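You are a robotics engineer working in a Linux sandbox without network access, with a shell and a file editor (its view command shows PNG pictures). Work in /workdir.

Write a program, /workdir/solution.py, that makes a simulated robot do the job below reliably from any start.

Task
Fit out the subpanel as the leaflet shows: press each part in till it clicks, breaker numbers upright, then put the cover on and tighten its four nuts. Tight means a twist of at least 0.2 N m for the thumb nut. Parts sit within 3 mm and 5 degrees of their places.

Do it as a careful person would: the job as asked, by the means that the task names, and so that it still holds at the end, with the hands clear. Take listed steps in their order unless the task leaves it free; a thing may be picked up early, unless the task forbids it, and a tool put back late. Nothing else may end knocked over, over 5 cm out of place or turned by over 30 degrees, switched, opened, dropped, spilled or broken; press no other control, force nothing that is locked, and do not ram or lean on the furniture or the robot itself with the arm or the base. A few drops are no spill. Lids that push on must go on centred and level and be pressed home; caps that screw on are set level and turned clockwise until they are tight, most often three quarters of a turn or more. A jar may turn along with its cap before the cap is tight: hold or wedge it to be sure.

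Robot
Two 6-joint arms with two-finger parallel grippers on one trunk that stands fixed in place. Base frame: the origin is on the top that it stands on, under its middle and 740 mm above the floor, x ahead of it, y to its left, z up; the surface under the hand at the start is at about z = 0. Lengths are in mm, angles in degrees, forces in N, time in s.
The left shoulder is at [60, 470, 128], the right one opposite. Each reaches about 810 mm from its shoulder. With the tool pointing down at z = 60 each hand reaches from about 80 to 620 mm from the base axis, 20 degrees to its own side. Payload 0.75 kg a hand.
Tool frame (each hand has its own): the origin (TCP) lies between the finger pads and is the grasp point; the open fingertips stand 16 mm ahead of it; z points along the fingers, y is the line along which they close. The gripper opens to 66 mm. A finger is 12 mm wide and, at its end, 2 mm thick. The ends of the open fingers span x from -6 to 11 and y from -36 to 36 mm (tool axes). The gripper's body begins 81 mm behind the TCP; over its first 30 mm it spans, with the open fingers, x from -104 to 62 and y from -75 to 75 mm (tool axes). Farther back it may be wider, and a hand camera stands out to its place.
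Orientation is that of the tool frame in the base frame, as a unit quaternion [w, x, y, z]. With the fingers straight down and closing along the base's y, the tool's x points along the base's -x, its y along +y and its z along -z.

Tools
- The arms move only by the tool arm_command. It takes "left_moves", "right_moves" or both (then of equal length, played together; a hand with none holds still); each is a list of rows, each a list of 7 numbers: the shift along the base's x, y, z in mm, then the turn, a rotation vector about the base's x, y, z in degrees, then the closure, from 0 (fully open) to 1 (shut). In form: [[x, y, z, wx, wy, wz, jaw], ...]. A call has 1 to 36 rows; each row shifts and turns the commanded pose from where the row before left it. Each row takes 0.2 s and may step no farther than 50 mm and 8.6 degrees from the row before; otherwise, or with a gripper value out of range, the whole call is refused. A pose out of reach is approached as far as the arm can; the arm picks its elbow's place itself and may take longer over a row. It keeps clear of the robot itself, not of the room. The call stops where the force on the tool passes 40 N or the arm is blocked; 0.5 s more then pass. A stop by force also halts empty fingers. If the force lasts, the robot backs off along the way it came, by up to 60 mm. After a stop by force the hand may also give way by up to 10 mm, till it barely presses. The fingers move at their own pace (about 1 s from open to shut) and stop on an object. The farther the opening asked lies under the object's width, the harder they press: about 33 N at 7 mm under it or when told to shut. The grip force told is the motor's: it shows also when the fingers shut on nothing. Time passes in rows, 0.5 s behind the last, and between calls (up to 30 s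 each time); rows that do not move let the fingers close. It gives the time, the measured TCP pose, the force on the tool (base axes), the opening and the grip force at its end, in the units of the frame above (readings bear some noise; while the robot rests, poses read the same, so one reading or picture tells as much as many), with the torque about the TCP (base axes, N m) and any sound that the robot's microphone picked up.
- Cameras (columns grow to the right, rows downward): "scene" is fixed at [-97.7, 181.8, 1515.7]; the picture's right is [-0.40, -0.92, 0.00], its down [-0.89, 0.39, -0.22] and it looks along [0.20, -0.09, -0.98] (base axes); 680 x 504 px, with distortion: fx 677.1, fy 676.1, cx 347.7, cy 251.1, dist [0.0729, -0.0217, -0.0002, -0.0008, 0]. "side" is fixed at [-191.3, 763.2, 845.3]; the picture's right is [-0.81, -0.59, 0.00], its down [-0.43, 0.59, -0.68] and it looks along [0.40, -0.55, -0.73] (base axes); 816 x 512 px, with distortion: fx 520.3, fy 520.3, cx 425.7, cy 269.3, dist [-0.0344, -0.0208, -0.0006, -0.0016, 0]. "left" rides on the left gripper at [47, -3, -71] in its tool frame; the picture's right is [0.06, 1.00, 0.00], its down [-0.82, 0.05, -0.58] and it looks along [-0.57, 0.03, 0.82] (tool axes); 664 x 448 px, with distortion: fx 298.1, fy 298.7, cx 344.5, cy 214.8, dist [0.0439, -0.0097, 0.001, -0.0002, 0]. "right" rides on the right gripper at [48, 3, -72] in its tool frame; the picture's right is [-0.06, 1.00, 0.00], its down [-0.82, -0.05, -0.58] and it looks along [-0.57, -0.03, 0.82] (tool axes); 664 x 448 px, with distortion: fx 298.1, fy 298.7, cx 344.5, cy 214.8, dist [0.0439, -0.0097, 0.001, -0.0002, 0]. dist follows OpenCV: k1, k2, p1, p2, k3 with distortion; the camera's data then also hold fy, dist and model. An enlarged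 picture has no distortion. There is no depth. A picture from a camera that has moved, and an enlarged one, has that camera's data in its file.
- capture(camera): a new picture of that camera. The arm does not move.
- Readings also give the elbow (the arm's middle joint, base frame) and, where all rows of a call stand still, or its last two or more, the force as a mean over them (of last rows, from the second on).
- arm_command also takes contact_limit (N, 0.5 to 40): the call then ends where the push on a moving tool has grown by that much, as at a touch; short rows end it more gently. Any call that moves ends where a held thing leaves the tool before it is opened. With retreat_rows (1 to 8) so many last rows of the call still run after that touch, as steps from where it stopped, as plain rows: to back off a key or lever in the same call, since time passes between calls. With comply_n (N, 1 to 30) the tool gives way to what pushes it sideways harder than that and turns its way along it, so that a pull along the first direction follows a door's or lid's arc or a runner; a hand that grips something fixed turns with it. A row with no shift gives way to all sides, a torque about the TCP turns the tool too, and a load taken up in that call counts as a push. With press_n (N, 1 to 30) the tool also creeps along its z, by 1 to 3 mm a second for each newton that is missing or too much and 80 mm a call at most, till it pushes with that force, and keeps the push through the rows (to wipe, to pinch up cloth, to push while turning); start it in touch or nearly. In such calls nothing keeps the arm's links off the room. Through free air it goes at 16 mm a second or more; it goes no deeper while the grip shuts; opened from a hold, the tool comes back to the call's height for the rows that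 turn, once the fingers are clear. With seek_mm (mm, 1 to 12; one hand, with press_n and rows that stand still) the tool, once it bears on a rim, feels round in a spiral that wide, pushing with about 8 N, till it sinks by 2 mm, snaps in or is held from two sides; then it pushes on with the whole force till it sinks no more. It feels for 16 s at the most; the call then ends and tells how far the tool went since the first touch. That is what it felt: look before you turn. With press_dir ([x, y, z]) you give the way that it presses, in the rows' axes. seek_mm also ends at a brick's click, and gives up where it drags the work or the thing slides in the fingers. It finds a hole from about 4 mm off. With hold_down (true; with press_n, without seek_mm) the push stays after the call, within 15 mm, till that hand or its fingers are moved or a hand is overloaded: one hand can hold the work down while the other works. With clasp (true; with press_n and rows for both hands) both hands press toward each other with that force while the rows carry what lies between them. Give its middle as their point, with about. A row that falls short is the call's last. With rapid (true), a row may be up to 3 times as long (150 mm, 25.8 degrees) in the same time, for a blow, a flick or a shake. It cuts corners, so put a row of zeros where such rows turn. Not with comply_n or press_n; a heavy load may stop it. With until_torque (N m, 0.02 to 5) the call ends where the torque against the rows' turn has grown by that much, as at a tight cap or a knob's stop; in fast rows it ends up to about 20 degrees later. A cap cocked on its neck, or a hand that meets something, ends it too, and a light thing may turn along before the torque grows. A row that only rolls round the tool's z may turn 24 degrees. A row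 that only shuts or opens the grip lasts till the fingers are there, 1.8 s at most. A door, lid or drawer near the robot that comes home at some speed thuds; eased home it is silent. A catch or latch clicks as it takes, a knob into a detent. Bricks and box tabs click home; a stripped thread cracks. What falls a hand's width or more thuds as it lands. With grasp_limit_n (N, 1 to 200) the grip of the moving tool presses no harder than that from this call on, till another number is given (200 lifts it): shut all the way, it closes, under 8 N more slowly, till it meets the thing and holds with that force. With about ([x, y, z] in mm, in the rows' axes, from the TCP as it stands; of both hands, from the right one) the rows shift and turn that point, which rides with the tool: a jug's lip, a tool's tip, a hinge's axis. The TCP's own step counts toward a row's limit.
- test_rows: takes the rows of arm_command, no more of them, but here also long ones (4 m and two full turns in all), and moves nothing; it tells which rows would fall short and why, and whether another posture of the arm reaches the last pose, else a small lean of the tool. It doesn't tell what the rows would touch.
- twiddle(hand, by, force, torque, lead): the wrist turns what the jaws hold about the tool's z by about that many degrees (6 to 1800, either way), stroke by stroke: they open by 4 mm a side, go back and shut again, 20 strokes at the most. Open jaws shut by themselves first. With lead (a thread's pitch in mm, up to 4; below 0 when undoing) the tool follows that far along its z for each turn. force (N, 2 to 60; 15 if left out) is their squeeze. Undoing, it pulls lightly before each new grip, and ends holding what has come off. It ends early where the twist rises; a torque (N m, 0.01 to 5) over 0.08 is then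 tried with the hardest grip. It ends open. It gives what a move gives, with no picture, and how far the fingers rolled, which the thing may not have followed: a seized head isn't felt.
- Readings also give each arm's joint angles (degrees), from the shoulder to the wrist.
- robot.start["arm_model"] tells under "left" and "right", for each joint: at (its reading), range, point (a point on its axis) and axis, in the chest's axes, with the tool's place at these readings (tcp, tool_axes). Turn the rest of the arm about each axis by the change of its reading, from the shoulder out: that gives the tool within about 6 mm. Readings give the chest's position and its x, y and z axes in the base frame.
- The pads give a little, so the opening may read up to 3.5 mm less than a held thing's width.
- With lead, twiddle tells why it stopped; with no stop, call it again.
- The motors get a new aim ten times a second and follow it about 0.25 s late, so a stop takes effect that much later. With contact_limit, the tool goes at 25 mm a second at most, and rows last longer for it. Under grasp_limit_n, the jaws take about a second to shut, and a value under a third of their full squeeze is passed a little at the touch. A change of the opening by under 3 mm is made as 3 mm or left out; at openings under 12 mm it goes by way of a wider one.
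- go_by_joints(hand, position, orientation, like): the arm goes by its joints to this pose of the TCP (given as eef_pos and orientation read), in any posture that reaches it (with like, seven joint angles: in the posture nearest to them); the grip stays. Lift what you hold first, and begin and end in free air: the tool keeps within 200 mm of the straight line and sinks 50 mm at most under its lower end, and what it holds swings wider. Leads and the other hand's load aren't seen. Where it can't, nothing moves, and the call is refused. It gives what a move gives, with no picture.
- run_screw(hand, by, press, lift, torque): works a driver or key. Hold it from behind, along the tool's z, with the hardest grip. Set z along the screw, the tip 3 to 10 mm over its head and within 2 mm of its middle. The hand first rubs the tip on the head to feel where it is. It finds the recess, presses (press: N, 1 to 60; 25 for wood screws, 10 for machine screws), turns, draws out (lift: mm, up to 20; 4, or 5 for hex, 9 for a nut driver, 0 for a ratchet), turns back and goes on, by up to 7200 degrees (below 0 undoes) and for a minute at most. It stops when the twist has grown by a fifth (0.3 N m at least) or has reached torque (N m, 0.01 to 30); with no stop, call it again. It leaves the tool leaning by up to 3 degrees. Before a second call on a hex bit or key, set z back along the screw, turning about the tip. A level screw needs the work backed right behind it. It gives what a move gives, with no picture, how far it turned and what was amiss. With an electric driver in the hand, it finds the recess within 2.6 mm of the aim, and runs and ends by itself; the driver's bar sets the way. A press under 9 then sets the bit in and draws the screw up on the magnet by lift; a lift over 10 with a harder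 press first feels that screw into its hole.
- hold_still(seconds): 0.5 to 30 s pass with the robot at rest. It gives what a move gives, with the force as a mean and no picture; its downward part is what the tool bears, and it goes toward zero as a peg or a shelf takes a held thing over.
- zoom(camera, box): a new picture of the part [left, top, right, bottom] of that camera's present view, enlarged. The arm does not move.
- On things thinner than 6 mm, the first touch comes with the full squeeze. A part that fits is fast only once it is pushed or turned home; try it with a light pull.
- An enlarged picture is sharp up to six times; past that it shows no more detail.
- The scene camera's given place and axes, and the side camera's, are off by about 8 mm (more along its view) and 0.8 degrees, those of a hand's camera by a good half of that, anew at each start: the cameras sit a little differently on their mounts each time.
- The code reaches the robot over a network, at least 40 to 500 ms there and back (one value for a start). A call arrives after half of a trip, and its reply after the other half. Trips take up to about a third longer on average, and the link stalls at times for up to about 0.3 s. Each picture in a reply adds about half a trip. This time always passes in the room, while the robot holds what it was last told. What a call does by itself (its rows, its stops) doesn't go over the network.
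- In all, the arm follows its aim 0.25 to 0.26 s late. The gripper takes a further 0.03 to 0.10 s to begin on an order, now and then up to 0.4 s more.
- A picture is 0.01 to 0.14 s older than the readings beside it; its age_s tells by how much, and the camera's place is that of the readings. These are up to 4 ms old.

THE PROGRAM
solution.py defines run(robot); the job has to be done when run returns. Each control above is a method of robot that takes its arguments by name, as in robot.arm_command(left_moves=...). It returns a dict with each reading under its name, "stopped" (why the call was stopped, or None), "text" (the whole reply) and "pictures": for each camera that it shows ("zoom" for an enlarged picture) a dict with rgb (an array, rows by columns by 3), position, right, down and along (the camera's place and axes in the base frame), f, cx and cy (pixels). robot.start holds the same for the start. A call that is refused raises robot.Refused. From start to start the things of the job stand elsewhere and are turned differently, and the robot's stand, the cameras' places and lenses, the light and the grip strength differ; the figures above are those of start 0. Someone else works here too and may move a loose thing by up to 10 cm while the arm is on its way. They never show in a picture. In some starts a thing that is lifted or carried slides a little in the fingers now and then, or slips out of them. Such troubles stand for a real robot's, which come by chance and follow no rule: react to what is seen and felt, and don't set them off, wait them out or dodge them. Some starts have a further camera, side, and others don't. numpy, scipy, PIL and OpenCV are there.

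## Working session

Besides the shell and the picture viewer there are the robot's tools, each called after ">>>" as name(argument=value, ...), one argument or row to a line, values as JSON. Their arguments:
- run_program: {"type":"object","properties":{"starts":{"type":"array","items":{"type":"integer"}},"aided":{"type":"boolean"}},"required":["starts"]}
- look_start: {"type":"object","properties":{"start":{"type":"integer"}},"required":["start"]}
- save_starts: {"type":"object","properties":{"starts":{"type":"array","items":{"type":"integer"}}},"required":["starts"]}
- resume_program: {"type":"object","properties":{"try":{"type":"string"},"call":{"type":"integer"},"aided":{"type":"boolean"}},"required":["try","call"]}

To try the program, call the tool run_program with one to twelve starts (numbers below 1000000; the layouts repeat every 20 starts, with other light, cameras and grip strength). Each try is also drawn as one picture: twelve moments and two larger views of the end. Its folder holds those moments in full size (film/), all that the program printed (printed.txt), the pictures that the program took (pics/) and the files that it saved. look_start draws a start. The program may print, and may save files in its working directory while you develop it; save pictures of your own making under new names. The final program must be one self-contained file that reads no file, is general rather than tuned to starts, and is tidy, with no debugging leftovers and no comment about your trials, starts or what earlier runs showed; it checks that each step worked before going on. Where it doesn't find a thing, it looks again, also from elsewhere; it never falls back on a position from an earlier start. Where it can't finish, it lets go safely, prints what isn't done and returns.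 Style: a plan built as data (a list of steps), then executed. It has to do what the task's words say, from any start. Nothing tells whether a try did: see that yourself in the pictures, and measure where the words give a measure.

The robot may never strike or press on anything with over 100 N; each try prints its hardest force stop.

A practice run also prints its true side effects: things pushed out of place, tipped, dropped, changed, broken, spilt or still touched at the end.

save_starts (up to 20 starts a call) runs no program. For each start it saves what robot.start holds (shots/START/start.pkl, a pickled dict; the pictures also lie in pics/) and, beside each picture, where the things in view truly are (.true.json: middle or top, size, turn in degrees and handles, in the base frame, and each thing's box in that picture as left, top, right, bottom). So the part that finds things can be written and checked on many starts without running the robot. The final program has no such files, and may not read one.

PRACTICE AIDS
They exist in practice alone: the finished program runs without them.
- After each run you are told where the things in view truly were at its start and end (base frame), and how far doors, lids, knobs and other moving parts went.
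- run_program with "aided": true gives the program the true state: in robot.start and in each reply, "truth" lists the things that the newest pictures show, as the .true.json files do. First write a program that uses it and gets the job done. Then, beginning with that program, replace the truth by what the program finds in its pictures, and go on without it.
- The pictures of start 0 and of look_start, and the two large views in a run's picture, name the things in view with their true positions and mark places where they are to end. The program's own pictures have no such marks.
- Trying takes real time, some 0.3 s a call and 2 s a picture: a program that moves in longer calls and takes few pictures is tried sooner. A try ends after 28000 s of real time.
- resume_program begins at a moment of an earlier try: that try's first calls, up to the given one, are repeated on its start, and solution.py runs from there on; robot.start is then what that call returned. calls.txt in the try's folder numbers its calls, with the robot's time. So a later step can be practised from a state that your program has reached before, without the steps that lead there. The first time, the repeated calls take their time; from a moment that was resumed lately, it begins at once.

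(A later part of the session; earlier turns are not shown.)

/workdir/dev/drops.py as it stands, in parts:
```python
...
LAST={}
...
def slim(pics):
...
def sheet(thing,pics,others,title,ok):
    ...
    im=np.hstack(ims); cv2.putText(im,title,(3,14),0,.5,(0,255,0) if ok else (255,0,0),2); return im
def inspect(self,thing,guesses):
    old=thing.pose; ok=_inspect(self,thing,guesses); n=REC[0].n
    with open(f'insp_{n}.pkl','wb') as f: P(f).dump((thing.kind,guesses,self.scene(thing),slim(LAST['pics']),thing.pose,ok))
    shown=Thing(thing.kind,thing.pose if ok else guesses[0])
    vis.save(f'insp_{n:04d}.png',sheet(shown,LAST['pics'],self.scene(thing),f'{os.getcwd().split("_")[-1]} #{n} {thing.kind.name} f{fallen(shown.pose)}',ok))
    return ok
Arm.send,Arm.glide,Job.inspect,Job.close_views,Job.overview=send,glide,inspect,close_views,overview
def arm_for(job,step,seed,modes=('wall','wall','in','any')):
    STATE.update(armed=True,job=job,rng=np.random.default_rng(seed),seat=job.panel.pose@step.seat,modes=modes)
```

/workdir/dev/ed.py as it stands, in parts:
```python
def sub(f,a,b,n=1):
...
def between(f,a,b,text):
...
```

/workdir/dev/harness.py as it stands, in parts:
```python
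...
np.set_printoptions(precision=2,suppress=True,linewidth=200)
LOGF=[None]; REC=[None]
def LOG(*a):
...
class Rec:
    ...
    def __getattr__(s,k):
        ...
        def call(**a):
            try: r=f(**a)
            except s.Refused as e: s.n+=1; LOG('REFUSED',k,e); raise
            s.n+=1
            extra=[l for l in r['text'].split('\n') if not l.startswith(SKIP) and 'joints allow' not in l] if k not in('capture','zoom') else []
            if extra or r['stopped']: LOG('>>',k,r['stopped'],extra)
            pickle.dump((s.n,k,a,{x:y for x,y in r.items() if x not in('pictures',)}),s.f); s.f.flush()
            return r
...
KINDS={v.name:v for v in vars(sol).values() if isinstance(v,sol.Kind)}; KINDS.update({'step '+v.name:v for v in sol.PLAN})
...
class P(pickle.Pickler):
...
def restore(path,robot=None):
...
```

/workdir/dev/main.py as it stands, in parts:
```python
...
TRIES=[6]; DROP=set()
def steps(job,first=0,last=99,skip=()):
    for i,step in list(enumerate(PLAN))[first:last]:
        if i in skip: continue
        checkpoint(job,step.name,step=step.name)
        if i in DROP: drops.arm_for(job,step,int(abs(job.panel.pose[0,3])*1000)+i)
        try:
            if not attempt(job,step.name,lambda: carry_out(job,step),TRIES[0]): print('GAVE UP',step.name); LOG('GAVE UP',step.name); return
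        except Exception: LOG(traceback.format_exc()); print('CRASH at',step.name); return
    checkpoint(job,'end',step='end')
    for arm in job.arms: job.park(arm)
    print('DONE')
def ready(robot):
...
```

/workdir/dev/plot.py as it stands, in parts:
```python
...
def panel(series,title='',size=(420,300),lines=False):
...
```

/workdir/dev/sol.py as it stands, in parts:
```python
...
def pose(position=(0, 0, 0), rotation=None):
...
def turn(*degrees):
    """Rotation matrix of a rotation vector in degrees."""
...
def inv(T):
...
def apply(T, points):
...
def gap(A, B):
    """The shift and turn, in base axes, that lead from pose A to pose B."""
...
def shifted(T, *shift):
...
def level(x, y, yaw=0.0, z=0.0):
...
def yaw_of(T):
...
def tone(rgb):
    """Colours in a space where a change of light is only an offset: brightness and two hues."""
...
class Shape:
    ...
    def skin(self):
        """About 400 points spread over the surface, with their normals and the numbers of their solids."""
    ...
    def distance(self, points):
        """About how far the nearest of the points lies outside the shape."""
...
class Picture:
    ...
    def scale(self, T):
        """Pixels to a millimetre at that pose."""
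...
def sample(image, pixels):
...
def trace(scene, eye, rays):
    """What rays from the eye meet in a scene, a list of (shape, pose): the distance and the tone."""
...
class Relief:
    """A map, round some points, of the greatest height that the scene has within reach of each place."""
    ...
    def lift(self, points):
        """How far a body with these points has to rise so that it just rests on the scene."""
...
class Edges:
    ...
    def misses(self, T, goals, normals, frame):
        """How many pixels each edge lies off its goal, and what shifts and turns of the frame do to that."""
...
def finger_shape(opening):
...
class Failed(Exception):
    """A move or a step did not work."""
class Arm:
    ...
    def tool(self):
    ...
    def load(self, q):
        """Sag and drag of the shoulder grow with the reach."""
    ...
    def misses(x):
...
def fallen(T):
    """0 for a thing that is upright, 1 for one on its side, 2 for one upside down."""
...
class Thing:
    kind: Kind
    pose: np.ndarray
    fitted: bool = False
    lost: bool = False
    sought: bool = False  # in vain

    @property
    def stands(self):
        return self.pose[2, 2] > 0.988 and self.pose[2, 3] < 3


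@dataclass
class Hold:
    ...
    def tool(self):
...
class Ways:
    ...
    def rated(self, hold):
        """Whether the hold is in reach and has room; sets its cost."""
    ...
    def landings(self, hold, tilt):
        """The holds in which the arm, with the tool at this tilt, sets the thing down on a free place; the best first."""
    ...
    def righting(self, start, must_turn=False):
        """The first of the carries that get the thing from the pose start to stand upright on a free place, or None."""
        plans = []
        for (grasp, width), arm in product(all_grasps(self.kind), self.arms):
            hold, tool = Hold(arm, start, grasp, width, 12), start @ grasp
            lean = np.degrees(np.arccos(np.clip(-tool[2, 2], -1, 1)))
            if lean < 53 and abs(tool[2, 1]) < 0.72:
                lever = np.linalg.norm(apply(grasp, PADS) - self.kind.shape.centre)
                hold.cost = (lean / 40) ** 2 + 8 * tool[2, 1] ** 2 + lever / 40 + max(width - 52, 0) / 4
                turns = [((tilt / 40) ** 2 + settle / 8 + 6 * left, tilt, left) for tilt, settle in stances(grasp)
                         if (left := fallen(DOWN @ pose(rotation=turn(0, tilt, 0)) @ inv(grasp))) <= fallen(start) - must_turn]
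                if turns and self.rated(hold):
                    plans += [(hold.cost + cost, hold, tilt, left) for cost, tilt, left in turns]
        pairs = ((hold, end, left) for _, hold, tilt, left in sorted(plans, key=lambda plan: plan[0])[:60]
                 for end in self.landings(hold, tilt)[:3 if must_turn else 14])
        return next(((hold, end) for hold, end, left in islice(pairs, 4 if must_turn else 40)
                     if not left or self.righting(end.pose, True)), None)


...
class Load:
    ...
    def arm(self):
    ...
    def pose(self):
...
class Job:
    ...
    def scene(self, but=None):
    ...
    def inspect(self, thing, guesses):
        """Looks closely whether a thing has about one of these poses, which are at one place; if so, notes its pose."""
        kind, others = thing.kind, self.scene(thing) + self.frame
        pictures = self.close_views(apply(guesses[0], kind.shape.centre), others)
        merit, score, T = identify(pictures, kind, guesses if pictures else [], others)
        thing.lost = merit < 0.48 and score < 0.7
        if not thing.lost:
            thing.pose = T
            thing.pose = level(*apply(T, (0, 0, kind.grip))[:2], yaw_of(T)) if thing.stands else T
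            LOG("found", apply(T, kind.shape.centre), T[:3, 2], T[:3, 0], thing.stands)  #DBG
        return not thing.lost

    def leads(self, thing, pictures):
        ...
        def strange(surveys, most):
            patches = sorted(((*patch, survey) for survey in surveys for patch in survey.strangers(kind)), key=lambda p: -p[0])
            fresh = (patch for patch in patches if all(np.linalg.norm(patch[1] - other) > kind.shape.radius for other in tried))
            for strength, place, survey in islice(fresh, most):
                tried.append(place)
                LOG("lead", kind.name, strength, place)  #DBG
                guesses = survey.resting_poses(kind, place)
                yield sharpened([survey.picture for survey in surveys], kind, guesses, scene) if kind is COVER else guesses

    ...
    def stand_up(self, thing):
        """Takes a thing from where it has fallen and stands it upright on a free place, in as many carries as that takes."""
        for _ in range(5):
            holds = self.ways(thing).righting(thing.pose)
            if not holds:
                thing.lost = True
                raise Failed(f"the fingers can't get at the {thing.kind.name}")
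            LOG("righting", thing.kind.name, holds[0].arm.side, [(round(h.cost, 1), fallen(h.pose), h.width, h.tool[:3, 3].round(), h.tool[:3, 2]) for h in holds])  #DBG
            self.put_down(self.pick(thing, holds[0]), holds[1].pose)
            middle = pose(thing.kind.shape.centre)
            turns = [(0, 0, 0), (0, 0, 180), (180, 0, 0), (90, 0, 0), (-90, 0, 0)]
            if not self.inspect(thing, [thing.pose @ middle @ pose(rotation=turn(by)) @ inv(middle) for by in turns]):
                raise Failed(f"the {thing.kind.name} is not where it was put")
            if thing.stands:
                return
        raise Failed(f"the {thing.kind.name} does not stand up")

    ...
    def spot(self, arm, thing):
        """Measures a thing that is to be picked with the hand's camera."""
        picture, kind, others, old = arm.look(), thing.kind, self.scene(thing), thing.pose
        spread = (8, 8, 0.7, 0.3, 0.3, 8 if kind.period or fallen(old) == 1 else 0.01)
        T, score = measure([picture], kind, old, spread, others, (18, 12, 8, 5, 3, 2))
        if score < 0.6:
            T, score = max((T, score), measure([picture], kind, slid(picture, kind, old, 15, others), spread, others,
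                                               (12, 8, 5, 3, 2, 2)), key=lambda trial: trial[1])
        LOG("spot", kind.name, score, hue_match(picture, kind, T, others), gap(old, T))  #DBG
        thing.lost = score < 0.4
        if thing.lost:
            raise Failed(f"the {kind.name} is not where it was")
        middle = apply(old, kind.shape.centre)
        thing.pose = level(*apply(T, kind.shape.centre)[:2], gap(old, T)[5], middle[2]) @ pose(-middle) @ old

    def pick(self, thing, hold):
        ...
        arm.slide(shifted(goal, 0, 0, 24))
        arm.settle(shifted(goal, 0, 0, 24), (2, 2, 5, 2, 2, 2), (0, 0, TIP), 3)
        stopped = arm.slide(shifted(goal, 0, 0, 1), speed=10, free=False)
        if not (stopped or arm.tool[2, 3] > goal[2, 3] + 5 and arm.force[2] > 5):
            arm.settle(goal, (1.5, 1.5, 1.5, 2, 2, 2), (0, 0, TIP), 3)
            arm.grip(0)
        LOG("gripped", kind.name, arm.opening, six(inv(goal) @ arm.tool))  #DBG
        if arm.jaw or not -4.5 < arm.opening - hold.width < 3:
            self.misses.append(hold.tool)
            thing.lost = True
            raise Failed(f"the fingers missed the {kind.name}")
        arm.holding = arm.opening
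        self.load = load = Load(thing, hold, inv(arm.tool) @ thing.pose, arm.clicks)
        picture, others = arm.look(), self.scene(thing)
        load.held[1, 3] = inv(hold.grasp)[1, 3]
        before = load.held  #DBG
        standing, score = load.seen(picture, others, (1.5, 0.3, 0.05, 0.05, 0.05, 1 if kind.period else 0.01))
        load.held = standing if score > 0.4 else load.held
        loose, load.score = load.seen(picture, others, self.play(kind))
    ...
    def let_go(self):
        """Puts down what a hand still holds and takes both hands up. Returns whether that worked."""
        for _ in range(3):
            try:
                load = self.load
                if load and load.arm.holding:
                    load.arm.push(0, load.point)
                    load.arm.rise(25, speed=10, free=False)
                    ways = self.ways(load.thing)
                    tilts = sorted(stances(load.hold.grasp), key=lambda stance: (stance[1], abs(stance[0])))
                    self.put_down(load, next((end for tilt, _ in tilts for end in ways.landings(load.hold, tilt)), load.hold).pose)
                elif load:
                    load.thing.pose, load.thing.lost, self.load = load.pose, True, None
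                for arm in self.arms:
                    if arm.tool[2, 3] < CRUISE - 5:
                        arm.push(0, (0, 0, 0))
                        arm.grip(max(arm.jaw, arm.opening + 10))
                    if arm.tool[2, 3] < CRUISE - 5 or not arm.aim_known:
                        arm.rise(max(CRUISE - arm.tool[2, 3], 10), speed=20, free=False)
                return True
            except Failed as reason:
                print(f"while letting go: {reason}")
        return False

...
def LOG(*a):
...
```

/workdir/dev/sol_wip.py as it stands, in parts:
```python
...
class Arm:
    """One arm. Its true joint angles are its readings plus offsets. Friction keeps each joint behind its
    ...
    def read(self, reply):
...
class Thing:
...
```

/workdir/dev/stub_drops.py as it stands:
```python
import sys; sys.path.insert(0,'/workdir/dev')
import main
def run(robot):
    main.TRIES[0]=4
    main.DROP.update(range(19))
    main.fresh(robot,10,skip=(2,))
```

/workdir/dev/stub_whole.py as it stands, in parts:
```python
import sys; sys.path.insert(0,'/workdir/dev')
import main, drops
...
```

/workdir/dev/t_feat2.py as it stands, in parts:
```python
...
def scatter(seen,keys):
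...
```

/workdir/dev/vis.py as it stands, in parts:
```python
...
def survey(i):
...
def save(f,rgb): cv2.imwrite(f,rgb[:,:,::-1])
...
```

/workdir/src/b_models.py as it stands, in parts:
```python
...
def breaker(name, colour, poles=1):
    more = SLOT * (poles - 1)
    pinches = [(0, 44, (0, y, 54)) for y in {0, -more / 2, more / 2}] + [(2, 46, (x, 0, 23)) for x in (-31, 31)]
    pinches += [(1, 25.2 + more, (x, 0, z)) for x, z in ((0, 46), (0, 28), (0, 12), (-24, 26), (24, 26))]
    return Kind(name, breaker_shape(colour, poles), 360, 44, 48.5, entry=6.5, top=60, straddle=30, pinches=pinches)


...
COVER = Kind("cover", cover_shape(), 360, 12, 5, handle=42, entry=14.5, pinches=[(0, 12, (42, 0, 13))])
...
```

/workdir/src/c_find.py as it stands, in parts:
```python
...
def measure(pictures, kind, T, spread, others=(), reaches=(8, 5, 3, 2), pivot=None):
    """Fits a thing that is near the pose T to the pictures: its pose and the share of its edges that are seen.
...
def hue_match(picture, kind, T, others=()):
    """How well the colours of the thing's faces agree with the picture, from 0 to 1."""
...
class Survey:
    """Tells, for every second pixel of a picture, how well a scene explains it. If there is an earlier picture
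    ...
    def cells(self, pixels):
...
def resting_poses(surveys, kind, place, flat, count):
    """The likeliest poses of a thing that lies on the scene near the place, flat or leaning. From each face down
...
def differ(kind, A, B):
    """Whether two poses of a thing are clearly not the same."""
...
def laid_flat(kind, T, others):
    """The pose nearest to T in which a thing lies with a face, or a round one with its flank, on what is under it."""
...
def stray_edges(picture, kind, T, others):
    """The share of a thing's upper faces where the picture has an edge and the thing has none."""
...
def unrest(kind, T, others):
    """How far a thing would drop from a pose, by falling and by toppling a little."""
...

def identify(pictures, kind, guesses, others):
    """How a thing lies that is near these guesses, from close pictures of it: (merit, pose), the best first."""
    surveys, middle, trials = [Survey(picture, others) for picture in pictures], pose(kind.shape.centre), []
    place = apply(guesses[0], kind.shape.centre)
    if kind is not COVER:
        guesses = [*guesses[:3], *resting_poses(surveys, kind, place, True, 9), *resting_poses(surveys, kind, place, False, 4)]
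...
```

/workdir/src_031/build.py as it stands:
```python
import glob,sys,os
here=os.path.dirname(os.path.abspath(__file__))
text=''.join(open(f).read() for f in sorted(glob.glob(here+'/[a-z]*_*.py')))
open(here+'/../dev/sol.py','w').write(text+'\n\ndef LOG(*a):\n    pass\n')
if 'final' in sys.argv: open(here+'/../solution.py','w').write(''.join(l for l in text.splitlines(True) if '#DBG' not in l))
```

```bash
cd /workdir/dev; cat > /tmp/e.py <<'E'
import sys; sys.path.insert(0,'/workdir/dev')
from ed import *
between('c_find.py','def identify(',None,'''def scatter(seen, expected):
    """How much the seen tones vary within the patches that are each expected to be of one tone."""
    patch = np.unique(np.round(expected / 0.04), axis=0, return_inverse=True)[1].ravel()
    means = np.array([np.bincount(patch, channel) for channel in seen.T]).T / np.bincount(patch)[:, None]
    return np.linalg.norm(seen - means[patch], axis=1).mean()


def gains(picture, kind, poses, others):
    """For each of these poses: how much more evenly the picture falls into patches with the thing there than without."""
    place = np.median([apply(T, kind.shape.centre) for T in poses], axis=0)
    window = np.mgrid[-1.6:1.6:90j, -1.6:1.6:90j].reshape(2, -1).T * kind.shape.radius * picture.scale(pose(place))
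    pixels = np.clip(picture.pixels(place) + window, 0, picture.size - 1)
    rays, seen = picture.rays(pixels), sample(picture.tones(0.7), pixels)
    depth, behind = trace([*others, *picture.hand], picture.eye, rays)
    fronts = (trace([(kind.shape, T)], picture.eye, rays) for T in poses)
    return scatter(seen, behind) - np.array([scatter(seen, np.where((near < depth)[:, None], tones + 10, behind))
                                             for near, tones in fronts])


def refined(pictures, kind, guess, others):
    """A rough pose fitted to the pictures, freely and as lying flat: (pose, whether it is flat)."""
    middle, flat = pose(kind.shape.centre), laid_flat(kind, guess, others)
    free = measure(pictures, kind, guess, (6, 6, 6, 10, 10, 10), others, (18, 12, 8, 5, 3, 2))[0]
    yield free, False
    if abs(gap(free @ middle, flat @ middle)[2]) < 0.8 * kind.shape.radius:
        fits = [measure([picture], kind, flat, (4, 4, 0.1, 0.1, 0.1, 8), others, (12, 8, 5, 3))[0] for picture in pictures]
        x, y, *_, yaw = np.median([gap(flat @ middle, T @ middle) for T in fits], axis=0)
        yield pose(apply(flat, kind.shape.centre)) @ level(x, y, yaw) @ pose(rotation=flat[:3, :3]) @ inv(middle), True


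def identify(pictures, kind, guesses, others, doubts=()):
    """How a thing lies that is near these guesses, from close pictures of it, or None if it is not there.
    doubts are poses that it was taken to have when something did not work."""
    if kind is not COVER:
        surveys, place = [Survey(picture, others) for picture in pictures], apply(guesses[0], kind.shape.centre)
        guesses = [*guesses[:3], *resting_poses(surveys, kind, place, True, 9), *resting_poses(surveys, kind, place, False, 4)]
    twins = [apply(T, shape.centre) for shape, T in others if shape is kind.shape]
    options = [(T, flat) for guess in guesses for T, flat in refined(pictures, kind, guess, others)
               if all(np.linalg.norm(apply(T, kind.shape.centre) - twin) > 12 for twin in twins)]
    if not options:
        return None
    evenness, trials = np.mean([gains(picture, kind, [T for T, _ in options], others) for picture in pictures], 0), []
    for (T, flat), gain in zip(options, evenness):
        edges, hue, stray = np.mean([(measure([picture], kind, T, (1, 1, 0.5, 0.1, 0.1, 0.3), others, (6, 4, 3, 2))[1],
                                      hue_match(picture, kind, T, others), stray_edges(picture, kind, T, others))
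                                     for picture in pictures], axis=0)
        fall, topple = unrest(kind, T, others)
        merit = edges * hue ** 0.5 + 0.7 * gain / max(evenness.max(), 0.01) - 0.5 * stray + 0.06 * flat
        merit -= 0.03 * np.clip(fall - 2, 0, 8) + 0.08 * np.clip(topple - 0.5, 0, 2)
        merit -= 0.08 * sum(not differ(kind, T, doubt) for doubt in doubts)
        trials.append((merit, gain > 0.009 and edges * hue ** 0.5 > 0.3 and hue > 0.5, T))
        FEATURES.append((T, flat, edges, hue, gain, stray, fall, topple, merit))  #DBG
    _, real, T = max(trials, key=lambda trial: trial[0])
    LOG("identify", kind.name, real, np.array(max(FEATURES[-len(trials):], key=lambda f: f[-1])[1:]))  #DBG
    return T if real else None


FEATURES = []  #DBG
''')
between('f_job.py','        merit, score, T = identify(','            LOG("found"','''        T = identify(pictures, kind, guesses, others, thing.doubts) if pictures else None
        thing.lost = T is None
        if not thing.lost:
            thing.pose = T
            thing.pose = level(*apply(T, (0, 0, kind.grip))[:2], yaw_of(T)) if thing.stands else T
''')
sub('f_job.py','guesses = survey.resting_poses(kind, place)','guesses = resting_poses([survey], kind, place, False, 8)')
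between('f_job.py','        for _ in range(5):\n            holds = self.ways','            if not holds:','''        for count in range(5):
            ways = self.ways(thing)
            holds = count and ways.righting(thing.pose, True) or ways.righting(thing.pose)
''')
sub('f_job.py','''            if not holds:
                thing.lost = True
''','''            if not holds:
                thing.doubt()
''')
between('f_job.py','            middle = pose(thing.kind.shape.centre)\n            turns','                raise Failed(f"the {thing.kind.name} is not where it was put")','''            if not self.inspect(thing, [thing.pose]):
''')
sub('f_job.py','''        thing.lost = score < 0.4
        if thing.lost:
''','''        if score < (0.22 if thing.doubts else 0.4):
            thing.doubt()
''')
sub('f_job.py','''            self.misses.append(hold.tool)
            thing.lost = True
''','''            self.misses.append(hold.tool)
            thing.doubt()
''')
sub('f_job.py','''for end in ways.landings(load.hold, tilt)), load.hold).pose)
''','''for end in ways.landings(load.hold, tilt)), load.hold).pose)
                    load.thing.doubt()
''')
sub('e_ways.py','''    sought: bool = False  # in vain

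''','''    sought: bool = False  # in vain
    doubts: list = field(default_factory=list)  # poses that it was taken to have when something did not work

    def doubt(self):
        self.lost, self.doubts = True, [*self.doubts, self.pose]

''')
sub('e_ways.py','''                if turns and self.rated(hold):
''','''                if turns and self.rated(hold):
                    fingers = apply(tool, finger_shape(round(hold.opening)).points[::2])
                    spare = min(self.kind.shape.distance(apply(inv(start), fingers + (0, 0, up))) for up in (0, 8, 16))
                    hold.cost += 0.8 * max(4 - spare, 0)
''')
sub('b_models.py','(0, 44, (0, y, 54))','(0, 44, (0, y, 56))')
sub('b_models.py','for x in (-31, 31)]','for x in (-34, 34)]')
E
python /tmp/e.py; python ../src/build.py
cat > t_right.py <<'E'
"""plays whole rightings of a thing lying at random places, with the planner only"""
from harness import *
from sol import *
import sys,sol
sol.LOG=lambda *a:0
job,_=restore(sys.argv[1]); kind=KINDS[sys.argv[2]]; rng=np.random.default_rng(int(sys.argv[4]) if len(sys.argv)>4 else 0)
thing=[t for t in job.things if t.kind is kind and not t.fitted][0]; thing.lost=False
faces=[(0,0,0),(90,0,0),(180,0,0)]+([(-90,0,0),(0,90,0),(0,-90,0)] if kind.period else [])
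n=0; home=thing.pose[:2,3].copy(); goal=job.panel.pose[:2,3]
while n<int(sys.argv[3]):
    f=faces[1+n%(len(faces)-1)]; xy=home+(goal-home)*rng.uniform(0,1.1)+rng.normal(size=2)*50
    T=level(*xy,rng.uniform(0,360))@pose(rotation=turn(f))@pose(-kind.shape.centre)
    others=job.scene(thing); P=apply(T,kind.shape.skin[0]); R=Relief(others,P,2)
    c=R.cells(P); H=R.heights[c[:,0],c[:,1]]
    if np.ptp(H)>1: continue
    thing.pose=shifted(T,0,0,R.lift(P)); n+=1; t=time.time(); line=''
    for count in range(5):
        ways=job.ways(thing); h=count and ways.righting(thing.pose,True) or ways.righting(thing.pose)
        if not h: line+=' NONE'; break
        tilt=lambda x:round(np.degrees(np.arccos(-.99999*x.tool[2,2])))
        line+=f' | {h[0].arm.side[0]} w{h[0].width:.0f} c{h[0].cost:.1f} {tilt(h[0])}>{tilt(h[1])} f{fallen(h[1].pose)}'
        thing.pose=laid_flat(kind,h[1].pose,job.scene(thing))
        if thing.stands: break
    print(xy.round(),f,round(H.max()),line,round(time.time()-t),'s',flush=True)
E
cd ..; (python dev/t_right.py runs/031_start51/ck_305.pkl 'blue breaker' 15 > /tmp/o1 2>&1 &  python dev/t_right.py runs/031_start51/ck_249.pkl 'double breaker' 15 > /tmp/o2 2>&1; wait); cat /tmp/o1 /tmp/o2
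```

```text
[ 375. -181.] (90, 0, 0) 0  | r w46 c1.0 10>10 f1 | r w44 c4.3 40>50 f0 4 s
[ 371. -114.] (180, 0, 0) 0  | r w25 c2.5 50>40 f1 | r w25 c1.9 50>40 f0 6 s
[ 356. -170.] (-90, 0, 0) 0  | r w46 c1.5 10>10 f1 | r w44 c2.9 30>48 f0 3 s
[ 300. -199.] (0, 90, 0) 0  | r w25 c2.5 40>50 f0 2 s
[ 272. -181.] (0, -90, 0) 0  | r w25 c2.7 40>50 f0 2 s
[ 345. -186.] (90, 0, 0) 0  | r w44 c3.5 40>50 f0 1 s
[ 310. -183.] (180, 0, 0) 0  | r w25 c1.8 50>40 f1 | r w25 c1.9 50>40 f0 5 s
[ 220. -187.] (-90, 0, 0) 0  NONE 0 s
[275.  28.] (0, 90, 0) 19  | l w25 c2.2 40>50 f0 2 s
[ 322. -177.] (0, -90, 0) 0  | r w25 c1.9 50>40 f0 3 s
[ 283. -198.] (90, 0, 0) 0  | r w46 c1.0 10>10 f1 | r w44 c3.4 30>48 f0 4 s
[ 282. -193.] (180, 0, 0) 0  | r w25 c1.9 50>40 f1 | r w25 c1.9 50>40 f0 5 s
[ 305. -173.] (-90, 0, 0) 0  | r w46 c1.5 10>10 f1 | r w44 c4.1 40>50 f0 3 s
[ 265. -150.] (0, 90, 0) 0  | r w25 c1.9 40>50 f0 3 s
[ 417. -102.] (0, -90, 0) 0  | r w25 c1.8 40>50 f0 3 s
[ 397. -281.] (90, 0, 0) 0  | r w44 c4.3 40>50 f0 2 s
[ 391. -208.] (180, 0, 0) 0  | r w52 c1.9 50>40 f1 | r w52 c1.9 50>40 f0 6 s
[ 369. -231.] (-90, 0, 0) 0  | r w44 c2.4 30>48 f0 3 s
[ 321. -295.] (0, 90, 0) 0  | r w52 c2.4 40>50 f0 4 s
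[ 290. -262.] (0, -90, 0) 0  | r w52 c1.8 40>50 f0 4 s
[ 302. -222.] (90, 0, 0) 0  | r w44 c3.4 40>50 f0 2 s
[ 295. -252.] (180, 0, 0) 0  | r w52 c1.8 50>40 f1 | r w52 c2.0 50>40 f0 5 s
[ 368. -289.] (-90, 0, 0) 0  | r w44 c2.9 30>48 f0 1 s
[ 331. -275.] (0, 90, 0) 0  | r w52 c2.5 40>50 f0 2 s
[ 310. -246.] (0, -90, 0) 0  | r w52 c1.3 30>48 f0 3 s
[ 415. -143.] (90, 0, 0) 0  | r w46 c1.0 10>10 f1 | r w44 c4.3 40>50 f0 4 s
[ 343. -272.] (180, 0, 0) 0  | r w52 c1.8 50>40 f1 | r w52 c2.0 50>40 f0 5 s
[ 298. -268.] (-90, 0, 0) 0  | r w44 c3.5 50>40 f0 2 s
[ 290. -233.] (0, 90, 0) 0  | r w52 c1.3 30>48 f0 3 s
[ 326. -266.] (0, -90, 0) 0  | r w52 c1.9 50>40 f0 3 s
```

```bash
cd /workdir; python - <<'E'
import json,glob
print(open(glob.glob('/workdir/shots/0/pics/*scene*.true.json')[0]).read()[:900])
E
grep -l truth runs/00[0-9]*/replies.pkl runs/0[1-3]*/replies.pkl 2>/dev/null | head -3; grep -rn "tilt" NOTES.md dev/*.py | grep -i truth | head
```

```text
{"time_s": 0.0, "things": [{"name": "panel cover", "centre": [297.0, 490.0, 13.0], "size": [296.0, 236.0, 26.0], "yaw": -90.0, "tilt": 0, "foot_top_z": [0.0, 26.0], "box": [71, 222, 233, 370]}, {"name": "cable bushing", "centre": [503.0, -80.0, 11.0], "size": [32.0, 32.0, 22.0], "yaw": -121.0, "tilt": 0, "foot_top_z": [0.0, 22.0], "box": [339, 112, 353, 126]}, {"name": "cable bushing", "centre": [361.0, -99.0, 11.0], "size": [32.0, 32.0, 22.0], "yaw": -86.0, "tilt": 0, "foot_top_z": [0.0, 22.0], "box": [371, 160, 385, 175]}, {"name": "cable bushing", "centre": [444.0, -204.0, 11.0], "size": [32.0, 32.0, 22.0], "yaw": -82.0, "tilt": 0, "foot_top_z": [0.0, 22.0]}, {"name": "neutral bar", "centre": [180.0, -375.0, 13.0], "size": [60.0, 18.0, 26.0], "yaw": 20.0, "tilt": 0, "foot_top_z": [0.0, 26.0], "box": [505, 178, 530, 202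]}, {"name": "ground bar", "centre": [294.0, -378.0, 13.0], "size":
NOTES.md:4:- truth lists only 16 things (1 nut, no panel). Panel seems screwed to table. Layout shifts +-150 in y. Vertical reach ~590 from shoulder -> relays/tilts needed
```

```bash
cd /workdir/dev; python - <<'E'
s=open('harness.py').read()
s=s.replace("            s.n+=1\n            extra","            s.n+=1\n            if r.get('truth'): TRUTH[0]=r['truth']\n            extra").replace("LOGF=[None];","TRUTH=[None]; LOGF=[None];")
s=s.replace("if x not in('pictures',)","if x not in('pictures','truth')")
open('harness.py','w').write(s)
s=open('drops.py').read()
a=s.index('def inspect('); b=s.index('Arm.send,Arm.glide,')
s=s[:a]+'''def graded(kind,T):
    t=TRUTH[0]
    if not t: return None
    t=t['things'] if isinstance(t,dict) else t
    c=apply(T,kind.shape.centre); t=[x for x in t if kind.name.split()[0] in x['name'] or kind.name in x['name'] and kind is not COVER]
    if not t: return None
    x=min(t,key=lambda x:np.linalg.norm(c-x['centre']))
    return x['centre'],x['yaw'],x['tilt']
def inspect(self,thing,guesses):
    sol.FEATURES.clear(); t=time.process_time(); ok=_inspect(self,thing,guesses); n=REC[0].n
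    F=list(sol.FEATURES); T=max(F,key=lambda f:f[-1])[0] if F else guesses[0]; truth=graded(thing.kind,T)
    with open(f'insp_{n}.pkl','wb') as f: P(f).dump((thing.kind,guesses,self.scene(thing)+self.frame,slim(LAST['pics']),thing.pose,ok))
    with open(f'feat_{n}.pkl','wb') as f: pickle.dump((F,truth),f)
    c=apply(T,thing.kind.shape.centre)
    LOG('GRADE',thing.kind.name,ok,'at',c.round(),'tilt',round(np.degrees(np.arccos(.99999*T[2,2]))),'yaw',round(yaw_of(T)),'| truth',truth and (round(np.linalg.norm(c-truth[0]),1).item(),truth[2],truth[1]),'cpu',round(time.process_time()-t))
    vis.save(f'insp_{n:04d}.png',sheet(Thing(thing.kind,T),LAST['pics'],self.scene(thing),f'{os.getcwd().split("_")[-1]} #{n} {thing.kind.name} f{fallen(T)}',ok))
    return ok
'''+s[b:]
s=s.replace("modes=('wall','wall','in','any')","modes=('any','any','any','wall','in')")
open('drops.py','w').write(s)
s=open('main.py').read()
s=s.replace("LOG('GAVE UP',step.name); return\n","LOG('GAVE UP',step.name); give_up(job,step)\n")
s=s.replace("def steps(","""GO_ON=[False]
def give_up(job,step):
    if not GO_ON[0]: raise SystemExit
    for t in job.things:
        if not t.fitted and (t.lost or not t.stands): t.fitted=True
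def steps(""").replace("        except Exception: LOG(traceback","        except SystemExit: return\n        except Exception: LOG(traceback")
open('main.py','w').write(s)
E
cat > ../solution.py <<'E'
import sys; sys.path.insert(0,'/workdir/dev')
import main
def run(robot):
    main.TRIES[0]=5; main.GO_ON[0]=True
    main.DROP.update(range(19))
    main.steps(main.ready(robot),1,11,skip=(2,))
E
cd ..; python -c "
import sys; sys.path.insert(0,'dev'); import main"; cp solution.py dev/stub_drops.py
```

```text
(no output)
```

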